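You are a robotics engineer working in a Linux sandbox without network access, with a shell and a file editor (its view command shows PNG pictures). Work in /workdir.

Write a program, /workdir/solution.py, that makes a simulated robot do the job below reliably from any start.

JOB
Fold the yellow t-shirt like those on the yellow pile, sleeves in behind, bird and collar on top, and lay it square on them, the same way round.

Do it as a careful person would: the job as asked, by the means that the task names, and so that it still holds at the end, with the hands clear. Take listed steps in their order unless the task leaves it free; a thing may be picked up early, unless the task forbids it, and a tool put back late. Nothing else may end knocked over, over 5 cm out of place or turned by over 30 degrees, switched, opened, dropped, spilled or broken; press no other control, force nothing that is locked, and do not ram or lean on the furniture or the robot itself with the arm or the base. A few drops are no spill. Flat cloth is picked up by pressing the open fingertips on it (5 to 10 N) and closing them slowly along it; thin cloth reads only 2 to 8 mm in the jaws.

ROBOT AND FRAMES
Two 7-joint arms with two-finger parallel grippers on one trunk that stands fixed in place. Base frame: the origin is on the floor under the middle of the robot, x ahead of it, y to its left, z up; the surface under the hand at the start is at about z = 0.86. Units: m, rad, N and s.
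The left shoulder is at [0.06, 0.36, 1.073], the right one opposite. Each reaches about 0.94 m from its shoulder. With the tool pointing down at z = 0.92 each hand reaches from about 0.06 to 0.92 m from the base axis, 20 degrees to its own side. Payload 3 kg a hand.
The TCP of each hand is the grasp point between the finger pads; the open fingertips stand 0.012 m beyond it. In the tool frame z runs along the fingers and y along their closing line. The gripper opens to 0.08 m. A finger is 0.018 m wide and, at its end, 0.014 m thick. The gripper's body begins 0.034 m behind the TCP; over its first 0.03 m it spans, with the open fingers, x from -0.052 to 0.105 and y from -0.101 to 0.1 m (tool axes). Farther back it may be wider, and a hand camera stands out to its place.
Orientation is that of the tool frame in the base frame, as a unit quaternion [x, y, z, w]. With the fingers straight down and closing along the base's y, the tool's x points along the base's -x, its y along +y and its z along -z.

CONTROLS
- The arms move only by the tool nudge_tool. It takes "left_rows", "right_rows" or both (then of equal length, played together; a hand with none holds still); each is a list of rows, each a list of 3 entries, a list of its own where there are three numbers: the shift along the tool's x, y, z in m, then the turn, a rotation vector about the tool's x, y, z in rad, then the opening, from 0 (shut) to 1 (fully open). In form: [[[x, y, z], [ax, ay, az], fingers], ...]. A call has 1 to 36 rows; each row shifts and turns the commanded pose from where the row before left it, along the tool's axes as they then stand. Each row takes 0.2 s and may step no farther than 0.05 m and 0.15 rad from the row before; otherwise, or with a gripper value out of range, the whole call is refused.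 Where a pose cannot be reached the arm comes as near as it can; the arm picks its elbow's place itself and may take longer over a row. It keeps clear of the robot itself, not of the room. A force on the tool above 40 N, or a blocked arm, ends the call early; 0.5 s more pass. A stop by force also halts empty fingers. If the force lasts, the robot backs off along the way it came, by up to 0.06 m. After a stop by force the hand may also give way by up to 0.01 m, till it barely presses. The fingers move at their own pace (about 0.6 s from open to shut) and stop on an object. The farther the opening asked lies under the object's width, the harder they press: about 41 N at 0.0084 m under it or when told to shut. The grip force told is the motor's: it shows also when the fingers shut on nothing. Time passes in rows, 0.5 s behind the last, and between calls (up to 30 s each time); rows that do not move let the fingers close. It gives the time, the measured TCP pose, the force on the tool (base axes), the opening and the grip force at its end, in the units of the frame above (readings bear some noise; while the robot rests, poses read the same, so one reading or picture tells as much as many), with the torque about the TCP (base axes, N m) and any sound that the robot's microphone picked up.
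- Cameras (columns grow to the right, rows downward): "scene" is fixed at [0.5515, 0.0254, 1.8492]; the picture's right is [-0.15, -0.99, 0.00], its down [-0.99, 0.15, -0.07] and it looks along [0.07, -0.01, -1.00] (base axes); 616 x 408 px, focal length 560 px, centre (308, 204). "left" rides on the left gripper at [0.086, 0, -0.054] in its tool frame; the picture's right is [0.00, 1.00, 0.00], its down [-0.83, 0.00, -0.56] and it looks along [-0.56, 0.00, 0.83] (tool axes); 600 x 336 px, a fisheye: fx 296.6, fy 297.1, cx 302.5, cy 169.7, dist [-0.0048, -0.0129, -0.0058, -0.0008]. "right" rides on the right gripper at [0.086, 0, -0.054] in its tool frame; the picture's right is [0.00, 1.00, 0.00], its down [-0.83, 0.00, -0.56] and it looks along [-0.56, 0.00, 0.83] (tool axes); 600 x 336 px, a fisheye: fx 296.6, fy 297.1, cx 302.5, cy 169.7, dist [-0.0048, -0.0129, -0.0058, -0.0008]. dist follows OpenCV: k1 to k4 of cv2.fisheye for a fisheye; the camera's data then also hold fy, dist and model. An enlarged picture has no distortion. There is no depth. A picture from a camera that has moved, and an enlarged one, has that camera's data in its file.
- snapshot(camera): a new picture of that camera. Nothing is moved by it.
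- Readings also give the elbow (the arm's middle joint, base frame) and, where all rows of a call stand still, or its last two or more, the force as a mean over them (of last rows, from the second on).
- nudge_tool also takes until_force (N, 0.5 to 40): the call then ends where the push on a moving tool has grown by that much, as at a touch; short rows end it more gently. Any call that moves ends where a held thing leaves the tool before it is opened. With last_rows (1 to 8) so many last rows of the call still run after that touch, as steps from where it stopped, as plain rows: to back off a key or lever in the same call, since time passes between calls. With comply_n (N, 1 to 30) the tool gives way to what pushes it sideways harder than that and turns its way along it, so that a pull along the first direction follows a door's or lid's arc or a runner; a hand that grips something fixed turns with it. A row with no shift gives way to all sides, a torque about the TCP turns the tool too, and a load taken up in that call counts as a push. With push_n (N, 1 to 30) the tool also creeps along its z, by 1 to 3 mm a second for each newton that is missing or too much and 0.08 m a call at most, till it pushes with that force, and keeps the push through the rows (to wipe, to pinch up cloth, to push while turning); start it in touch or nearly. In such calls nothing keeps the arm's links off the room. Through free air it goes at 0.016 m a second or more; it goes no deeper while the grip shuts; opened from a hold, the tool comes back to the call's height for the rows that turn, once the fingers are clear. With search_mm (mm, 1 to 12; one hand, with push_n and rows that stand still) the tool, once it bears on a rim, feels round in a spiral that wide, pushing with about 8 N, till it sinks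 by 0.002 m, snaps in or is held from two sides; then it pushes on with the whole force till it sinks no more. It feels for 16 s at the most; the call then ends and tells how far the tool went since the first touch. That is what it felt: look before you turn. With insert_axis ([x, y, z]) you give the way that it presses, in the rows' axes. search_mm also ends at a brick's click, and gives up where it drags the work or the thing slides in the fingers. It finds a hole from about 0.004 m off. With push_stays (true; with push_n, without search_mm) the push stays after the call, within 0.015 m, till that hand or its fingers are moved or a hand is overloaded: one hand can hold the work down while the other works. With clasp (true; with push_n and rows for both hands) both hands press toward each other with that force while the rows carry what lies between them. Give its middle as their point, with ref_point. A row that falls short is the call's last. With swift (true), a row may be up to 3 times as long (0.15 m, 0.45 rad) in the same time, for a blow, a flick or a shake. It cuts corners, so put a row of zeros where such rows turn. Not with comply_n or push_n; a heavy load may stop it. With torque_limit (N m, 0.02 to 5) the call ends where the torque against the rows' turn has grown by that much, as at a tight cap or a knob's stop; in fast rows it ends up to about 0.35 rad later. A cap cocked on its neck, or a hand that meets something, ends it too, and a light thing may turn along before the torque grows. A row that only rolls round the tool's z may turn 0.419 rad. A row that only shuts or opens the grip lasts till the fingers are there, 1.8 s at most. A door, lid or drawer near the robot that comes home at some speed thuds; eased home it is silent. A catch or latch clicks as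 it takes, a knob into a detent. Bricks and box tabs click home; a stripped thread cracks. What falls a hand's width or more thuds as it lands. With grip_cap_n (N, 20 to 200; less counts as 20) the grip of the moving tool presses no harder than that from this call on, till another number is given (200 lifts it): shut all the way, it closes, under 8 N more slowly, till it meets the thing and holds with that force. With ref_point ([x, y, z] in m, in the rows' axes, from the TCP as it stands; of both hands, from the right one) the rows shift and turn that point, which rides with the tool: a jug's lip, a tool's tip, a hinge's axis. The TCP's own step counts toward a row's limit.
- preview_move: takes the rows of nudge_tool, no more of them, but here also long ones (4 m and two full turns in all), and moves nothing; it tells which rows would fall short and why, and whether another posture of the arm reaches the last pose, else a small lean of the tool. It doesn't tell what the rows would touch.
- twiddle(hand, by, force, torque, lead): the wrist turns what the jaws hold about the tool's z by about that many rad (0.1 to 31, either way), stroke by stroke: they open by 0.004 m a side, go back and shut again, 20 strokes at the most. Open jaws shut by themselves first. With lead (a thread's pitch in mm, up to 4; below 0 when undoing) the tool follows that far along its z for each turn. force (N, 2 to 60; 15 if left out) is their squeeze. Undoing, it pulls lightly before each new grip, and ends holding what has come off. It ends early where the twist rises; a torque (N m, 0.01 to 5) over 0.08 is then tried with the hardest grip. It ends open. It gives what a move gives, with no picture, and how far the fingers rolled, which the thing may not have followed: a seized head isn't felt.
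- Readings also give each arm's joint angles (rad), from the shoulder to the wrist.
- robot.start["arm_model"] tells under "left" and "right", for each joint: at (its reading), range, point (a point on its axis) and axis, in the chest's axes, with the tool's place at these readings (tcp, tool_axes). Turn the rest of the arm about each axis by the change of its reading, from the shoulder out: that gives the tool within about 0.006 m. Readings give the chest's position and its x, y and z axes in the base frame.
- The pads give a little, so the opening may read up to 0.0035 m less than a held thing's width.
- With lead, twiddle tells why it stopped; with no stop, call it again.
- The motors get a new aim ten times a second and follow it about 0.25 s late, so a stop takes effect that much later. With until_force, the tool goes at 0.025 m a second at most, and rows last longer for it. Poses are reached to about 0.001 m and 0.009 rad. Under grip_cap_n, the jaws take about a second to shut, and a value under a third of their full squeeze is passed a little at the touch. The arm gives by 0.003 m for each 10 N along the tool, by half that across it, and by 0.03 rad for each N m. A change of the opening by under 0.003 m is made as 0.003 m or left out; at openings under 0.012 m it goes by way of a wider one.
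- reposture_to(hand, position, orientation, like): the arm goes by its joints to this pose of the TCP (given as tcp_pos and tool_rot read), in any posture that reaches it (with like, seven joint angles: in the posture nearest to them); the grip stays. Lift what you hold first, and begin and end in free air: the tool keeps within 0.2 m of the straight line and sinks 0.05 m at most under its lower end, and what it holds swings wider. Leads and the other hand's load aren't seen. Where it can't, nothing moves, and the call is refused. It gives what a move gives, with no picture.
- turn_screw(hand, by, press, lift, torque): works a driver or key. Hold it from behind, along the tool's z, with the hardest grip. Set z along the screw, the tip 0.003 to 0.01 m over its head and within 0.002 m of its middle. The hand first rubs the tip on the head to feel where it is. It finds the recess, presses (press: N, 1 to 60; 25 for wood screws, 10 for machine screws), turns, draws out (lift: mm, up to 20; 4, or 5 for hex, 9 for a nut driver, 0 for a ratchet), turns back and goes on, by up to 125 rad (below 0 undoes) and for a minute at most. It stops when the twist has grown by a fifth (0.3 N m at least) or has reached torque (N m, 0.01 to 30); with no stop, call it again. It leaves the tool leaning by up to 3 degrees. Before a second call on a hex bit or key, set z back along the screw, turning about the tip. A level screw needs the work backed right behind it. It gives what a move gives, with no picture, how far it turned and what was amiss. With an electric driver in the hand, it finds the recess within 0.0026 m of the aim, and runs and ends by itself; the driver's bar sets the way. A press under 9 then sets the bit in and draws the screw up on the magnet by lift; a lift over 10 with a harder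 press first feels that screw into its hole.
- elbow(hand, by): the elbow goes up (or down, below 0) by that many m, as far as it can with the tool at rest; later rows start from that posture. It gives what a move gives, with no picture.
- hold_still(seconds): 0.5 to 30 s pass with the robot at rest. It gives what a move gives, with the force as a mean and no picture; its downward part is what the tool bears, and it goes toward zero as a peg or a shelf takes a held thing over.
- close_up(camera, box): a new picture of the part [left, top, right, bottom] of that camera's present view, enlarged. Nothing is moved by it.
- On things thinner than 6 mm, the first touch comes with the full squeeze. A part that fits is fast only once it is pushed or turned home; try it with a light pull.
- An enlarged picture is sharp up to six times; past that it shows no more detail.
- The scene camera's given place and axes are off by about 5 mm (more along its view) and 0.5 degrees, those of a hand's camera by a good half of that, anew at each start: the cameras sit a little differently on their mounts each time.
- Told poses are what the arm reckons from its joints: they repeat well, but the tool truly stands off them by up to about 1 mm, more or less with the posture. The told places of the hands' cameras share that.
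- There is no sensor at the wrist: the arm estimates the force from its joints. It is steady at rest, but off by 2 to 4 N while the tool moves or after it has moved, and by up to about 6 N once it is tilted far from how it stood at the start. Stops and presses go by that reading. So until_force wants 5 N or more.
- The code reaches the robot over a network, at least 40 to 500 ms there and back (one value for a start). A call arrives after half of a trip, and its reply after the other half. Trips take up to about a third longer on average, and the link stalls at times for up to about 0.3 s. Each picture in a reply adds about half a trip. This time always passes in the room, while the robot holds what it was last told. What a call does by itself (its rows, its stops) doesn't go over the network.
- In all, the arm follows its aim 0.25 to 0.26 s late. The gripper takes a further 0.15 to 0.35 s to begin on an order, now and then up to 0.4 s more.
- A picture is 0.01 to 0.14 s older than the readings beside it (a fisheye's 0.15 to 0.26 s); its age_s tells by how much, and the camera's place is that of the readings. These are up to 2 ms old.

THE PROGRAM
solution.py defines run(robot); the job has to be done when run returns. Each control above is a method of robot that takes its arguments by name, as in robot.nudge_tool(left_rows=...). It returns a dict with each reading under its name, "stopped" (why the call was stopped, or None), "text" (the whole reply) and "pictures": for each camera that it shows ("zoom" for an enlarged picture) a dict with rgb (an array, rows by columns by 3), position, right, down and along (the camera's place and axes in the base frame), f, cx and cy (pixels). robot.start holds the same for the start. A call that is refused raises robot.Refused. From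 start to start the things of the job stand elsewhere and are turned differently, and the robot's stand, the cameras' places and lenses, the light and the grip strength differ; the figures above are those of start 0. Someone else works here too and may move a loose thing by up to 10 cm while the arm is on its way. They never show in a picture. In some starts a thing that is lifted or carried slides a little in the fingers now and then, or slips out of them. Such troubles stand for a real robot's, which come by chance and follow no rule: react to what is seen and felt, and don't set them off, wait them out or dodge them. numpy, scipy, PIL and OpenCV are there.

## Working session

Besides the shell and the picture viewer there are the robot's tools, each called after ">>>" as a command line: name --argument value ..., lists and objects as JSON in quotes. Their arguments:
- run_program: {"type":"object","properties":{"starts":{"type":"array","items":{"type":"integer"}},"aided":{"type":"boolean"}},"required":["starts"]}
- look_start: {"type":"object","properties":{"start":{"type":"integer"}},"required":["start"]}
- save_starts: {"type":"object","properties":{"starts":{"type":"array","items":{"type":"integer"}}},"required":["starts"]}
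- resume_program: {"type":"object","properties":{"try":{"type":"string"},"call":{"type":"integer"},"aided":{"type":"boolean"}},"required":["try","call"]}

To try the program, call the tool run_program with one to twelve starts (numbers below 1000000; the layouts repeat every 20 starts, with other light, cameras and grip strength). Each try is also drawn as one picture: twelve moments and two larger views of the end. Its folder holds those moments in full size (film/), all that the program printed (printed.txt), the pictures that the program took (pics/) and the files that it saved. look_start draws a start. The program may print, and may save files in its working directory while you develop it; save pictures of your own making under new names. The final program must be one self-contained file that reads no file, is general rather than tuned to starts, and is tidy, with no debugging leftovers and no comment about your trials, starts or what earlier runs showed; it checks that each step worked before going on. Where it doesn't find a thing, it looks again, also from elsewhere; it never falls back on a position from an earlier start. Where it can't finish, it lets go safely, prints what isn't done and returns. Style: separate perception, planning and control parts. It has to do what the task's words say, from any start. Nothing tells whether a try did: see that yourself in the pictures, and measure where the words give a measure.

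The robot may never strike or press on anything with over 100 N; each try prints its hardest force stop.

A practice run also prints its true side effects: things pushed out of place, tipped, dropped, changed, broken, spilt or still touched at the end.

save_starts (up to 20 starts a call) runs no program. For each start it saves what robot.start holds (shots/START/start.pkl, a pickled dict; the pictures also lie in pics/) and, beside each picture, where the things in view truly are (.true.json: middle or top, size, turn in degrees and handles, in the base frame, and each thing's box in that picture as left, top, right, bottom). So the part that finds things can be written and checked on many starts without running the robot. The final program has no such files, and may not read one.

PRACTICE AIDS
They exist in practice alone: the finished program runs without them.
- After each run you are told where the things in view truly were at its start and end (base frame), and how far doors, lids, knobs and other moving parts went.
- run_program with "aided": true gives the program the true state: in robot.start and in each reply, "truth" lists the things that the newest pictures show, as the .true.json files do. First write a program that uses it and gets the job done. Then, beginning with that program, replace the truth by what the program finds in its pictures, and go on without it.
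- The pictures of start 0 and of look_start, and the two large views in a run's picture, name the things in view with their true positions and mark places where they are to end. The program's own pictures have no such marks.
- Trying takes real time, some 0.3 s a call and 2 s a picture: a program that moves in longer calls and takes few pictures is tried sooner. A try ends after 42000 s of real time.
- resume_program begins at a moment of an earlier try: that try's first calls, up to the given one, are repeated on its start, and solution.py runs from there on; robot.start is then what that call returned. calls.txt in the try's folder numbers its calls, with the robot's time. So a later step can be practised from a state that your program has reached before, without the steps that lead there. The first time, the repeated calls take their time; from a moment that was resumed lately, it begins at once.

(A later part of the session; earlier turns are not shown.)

View /tmp/a.png

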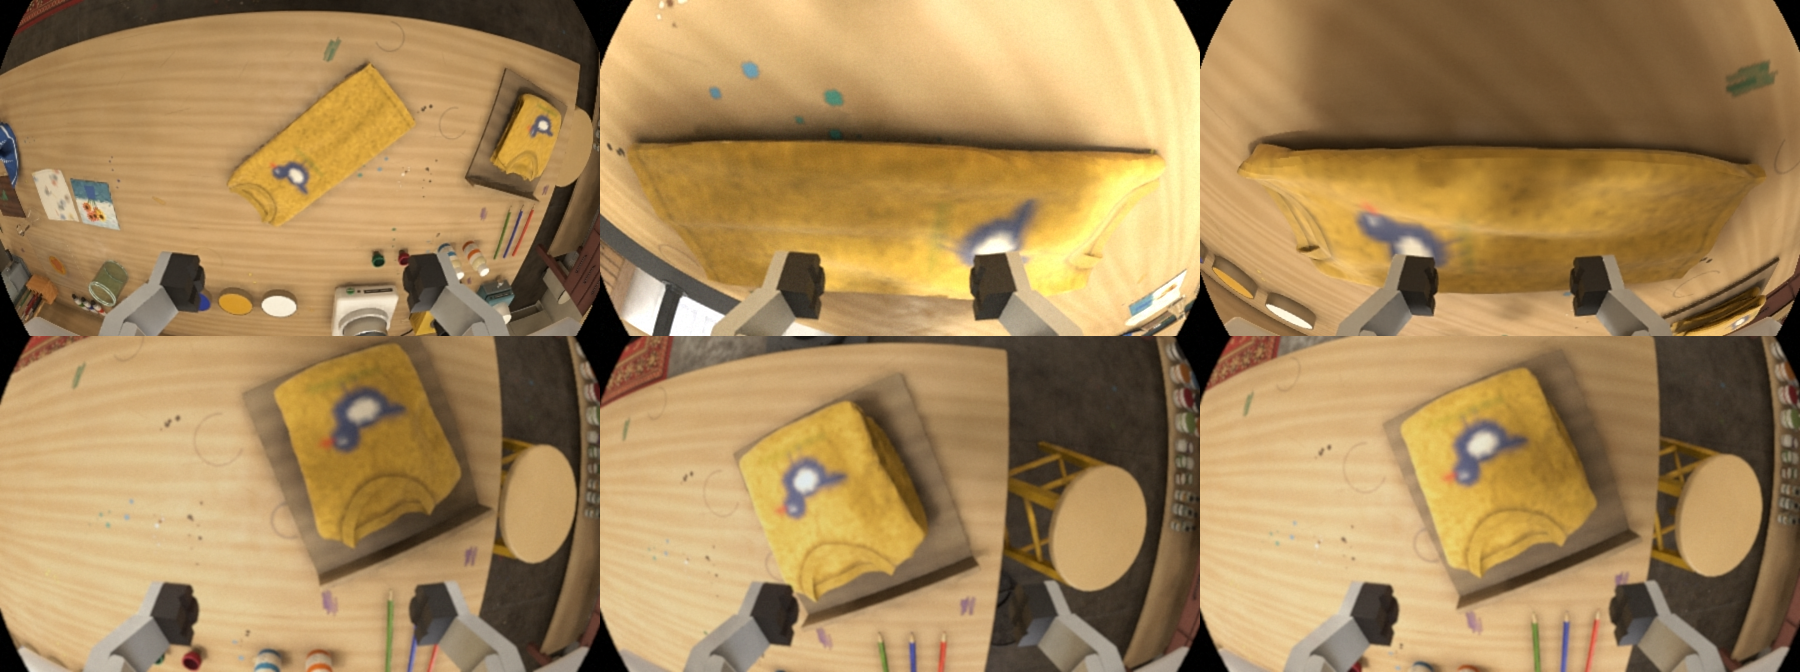

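```bash
cd /workdir; ls runs/040_start358/pics/*.png | xargs -n1 basename | tr '\n' ' '; ls runs/040_start358/film; python - <<'E'
import cv2,numpy as np,glob
L=sorted(glob.glob('runs/040_start358/pics/*.png'))[-9:]
print(L)
a=[cv2.imread(f) for f in L]
cv2.imwrite('/tmp/a.png',np.vstack([np.hstack(a[i:i+3]) for i in (0,3,6)]))
E
sed -n 85,140p runs/040_start358/calls.txt | cut -c1-170
```

```text
000_left.png 000_right.png 000_scene.png 003_left.png 005_left.png 008_left.png 010_left.png 013_left.png 015_left.png 018_left.png 020_left.png 022_left.png 025_right.png 027_right.png 030_right.png 032_right.png 035_right.png 037_right.png 040_right.png 045_left.png 047_right.png 053_left.png 054_right.png 078_left.png 080_right.png 085_left.png 086_right.png 108_left.png 111_right.png 116_left.png 117_right.png 130_left.png 131_right.png 159_left.png 161_left.png 163_left.png 00_0s.png
01_21s.png
02_35s.png
03_53s.png
04_70s.png
05_88s.png
06_102s.png
07_122s.png
08_144s.png
09_170s.png
10_191s.png
11_225s.png
['runs/040_start358/pics/108_left.png', 'runs/040_start358/pics/111_right.png', 'runs/040_start358/pics/116_left.png', 'runs/040_start358/pics/117_right.png', 'runs/040_start358/pics/130_left.png', 'runs/040_start358/pics/131_right.png', 'runs/040_start358/pics/159_left.png', 'runs/040_start358/pics/161_left.png', 'runs/040_start358/pics/163_left.png']
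85 141.7 s reposture_to
86 143.3 s nudge_tool
87 143.4 s snapshot
88 144.4 s reposture_to
89 144.5 s snapshot
90 148.5 s reposture_to
91 151.3 s reposture_to
92 152.9 s nudge_tool
93 152.9 s snapshot
94 153.5 s snapshot
95 155.1 s nudge_tool
96 157.5 s nudge_tool
97 159.7 s nudge_tool
98 161.1 s nudge_tool
99 162.3 s nudge_tool
100 163.5 s nudge_tool
101 169.1 s nudge_tool
102 170.4 s nudge_tool
103 172.2 s nudge_tool
104 176.7 s nudge_tool
105 176.8 s snapshot
106 177.3 s snapshot
107 181.3 s nudge_tool
108 184.2 s nudge_tool
109 185.8 s nudge_tool
110 187.6 s nudge_tool
111 189.2 s nudge_tool
112 191.0 s nudge_tool
113 193.2 s nudge_tool
114 194.3 s nudge_tool
115 196.8 s nudge_tool
116 197.9 s nudge_tool
117 198.9 s nudge_tool
118 199.9 s nudge_tool
119 202.3 s nudge_tool
120 203.5 s nudge_tool
121 204.8 s nudge_tool
122 205.8 s nudge_tool
123 208.2 s nudge_tool
124 209.4 s nudge_tool
125 211.2 s nudge_tool
126 214.1 s reposture_to
127 217.4 s reposture_to
128 218.6 s nudge_tool
129 220.9 s reposture_to
130 221.0 s snapshot
131 222.7 s reposture_to
132 222.8 s snapshot
133 224.5 s reposture_to
134 224.6 s snapshot
```

View /tmp/a.png

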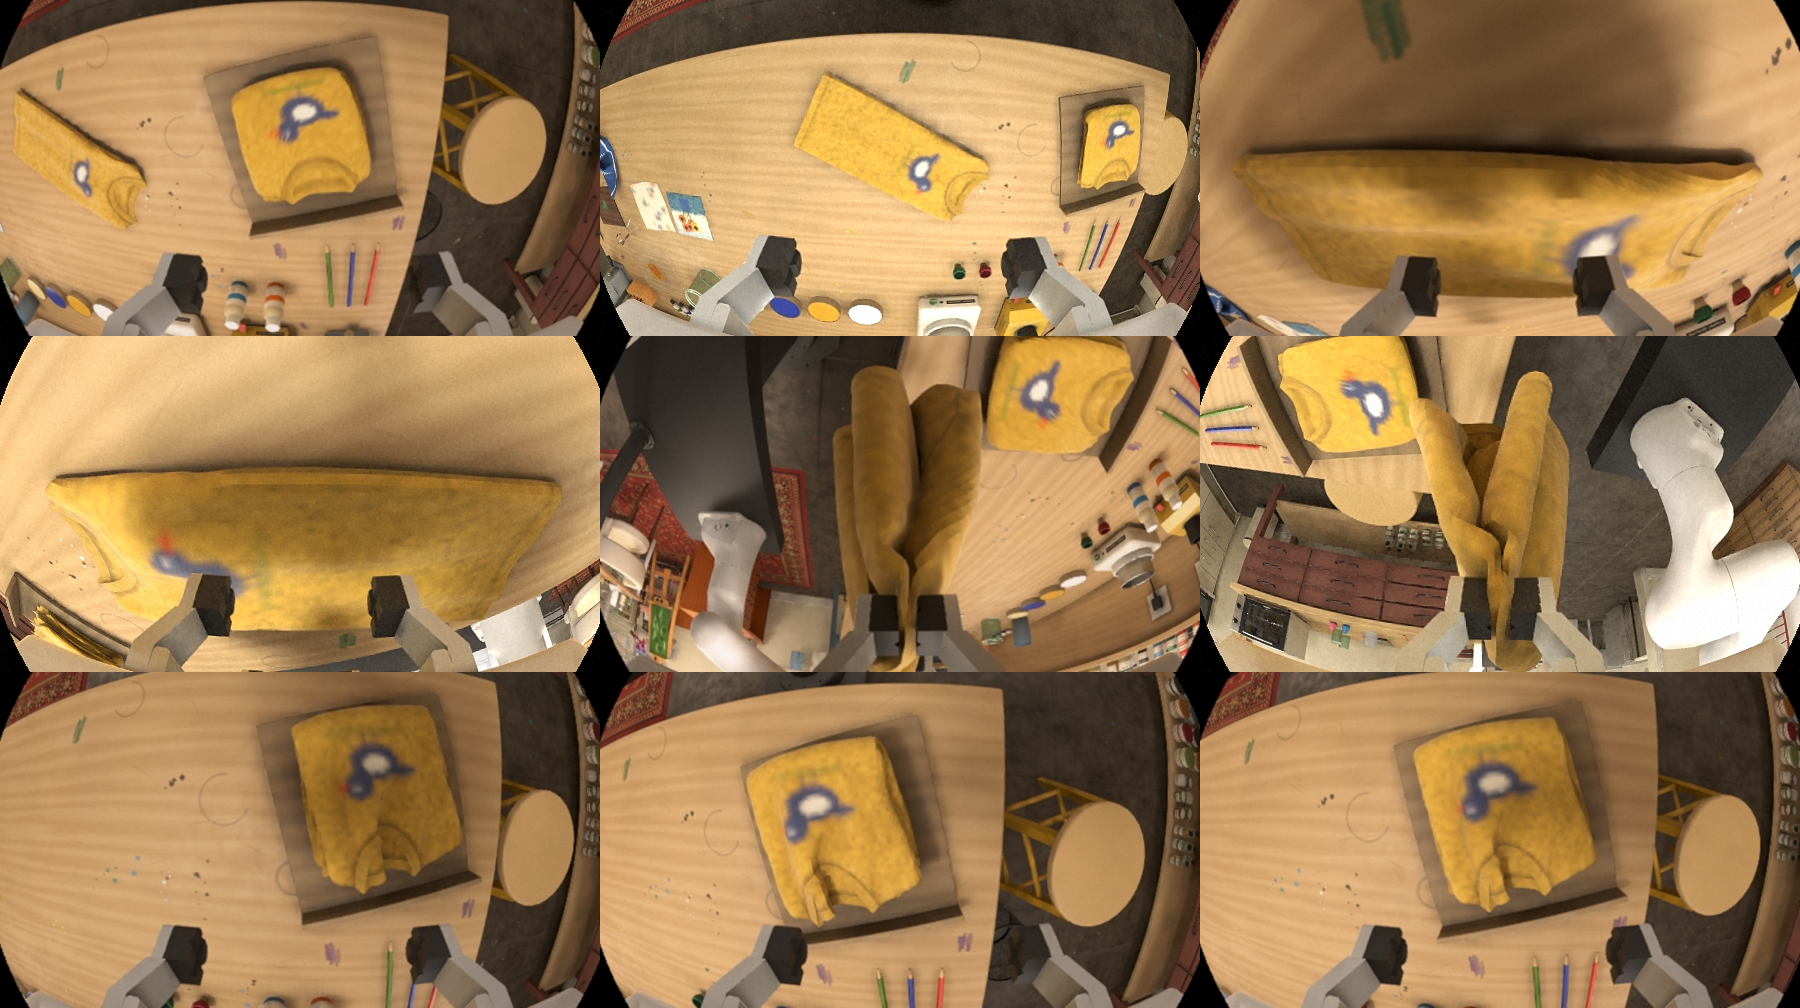

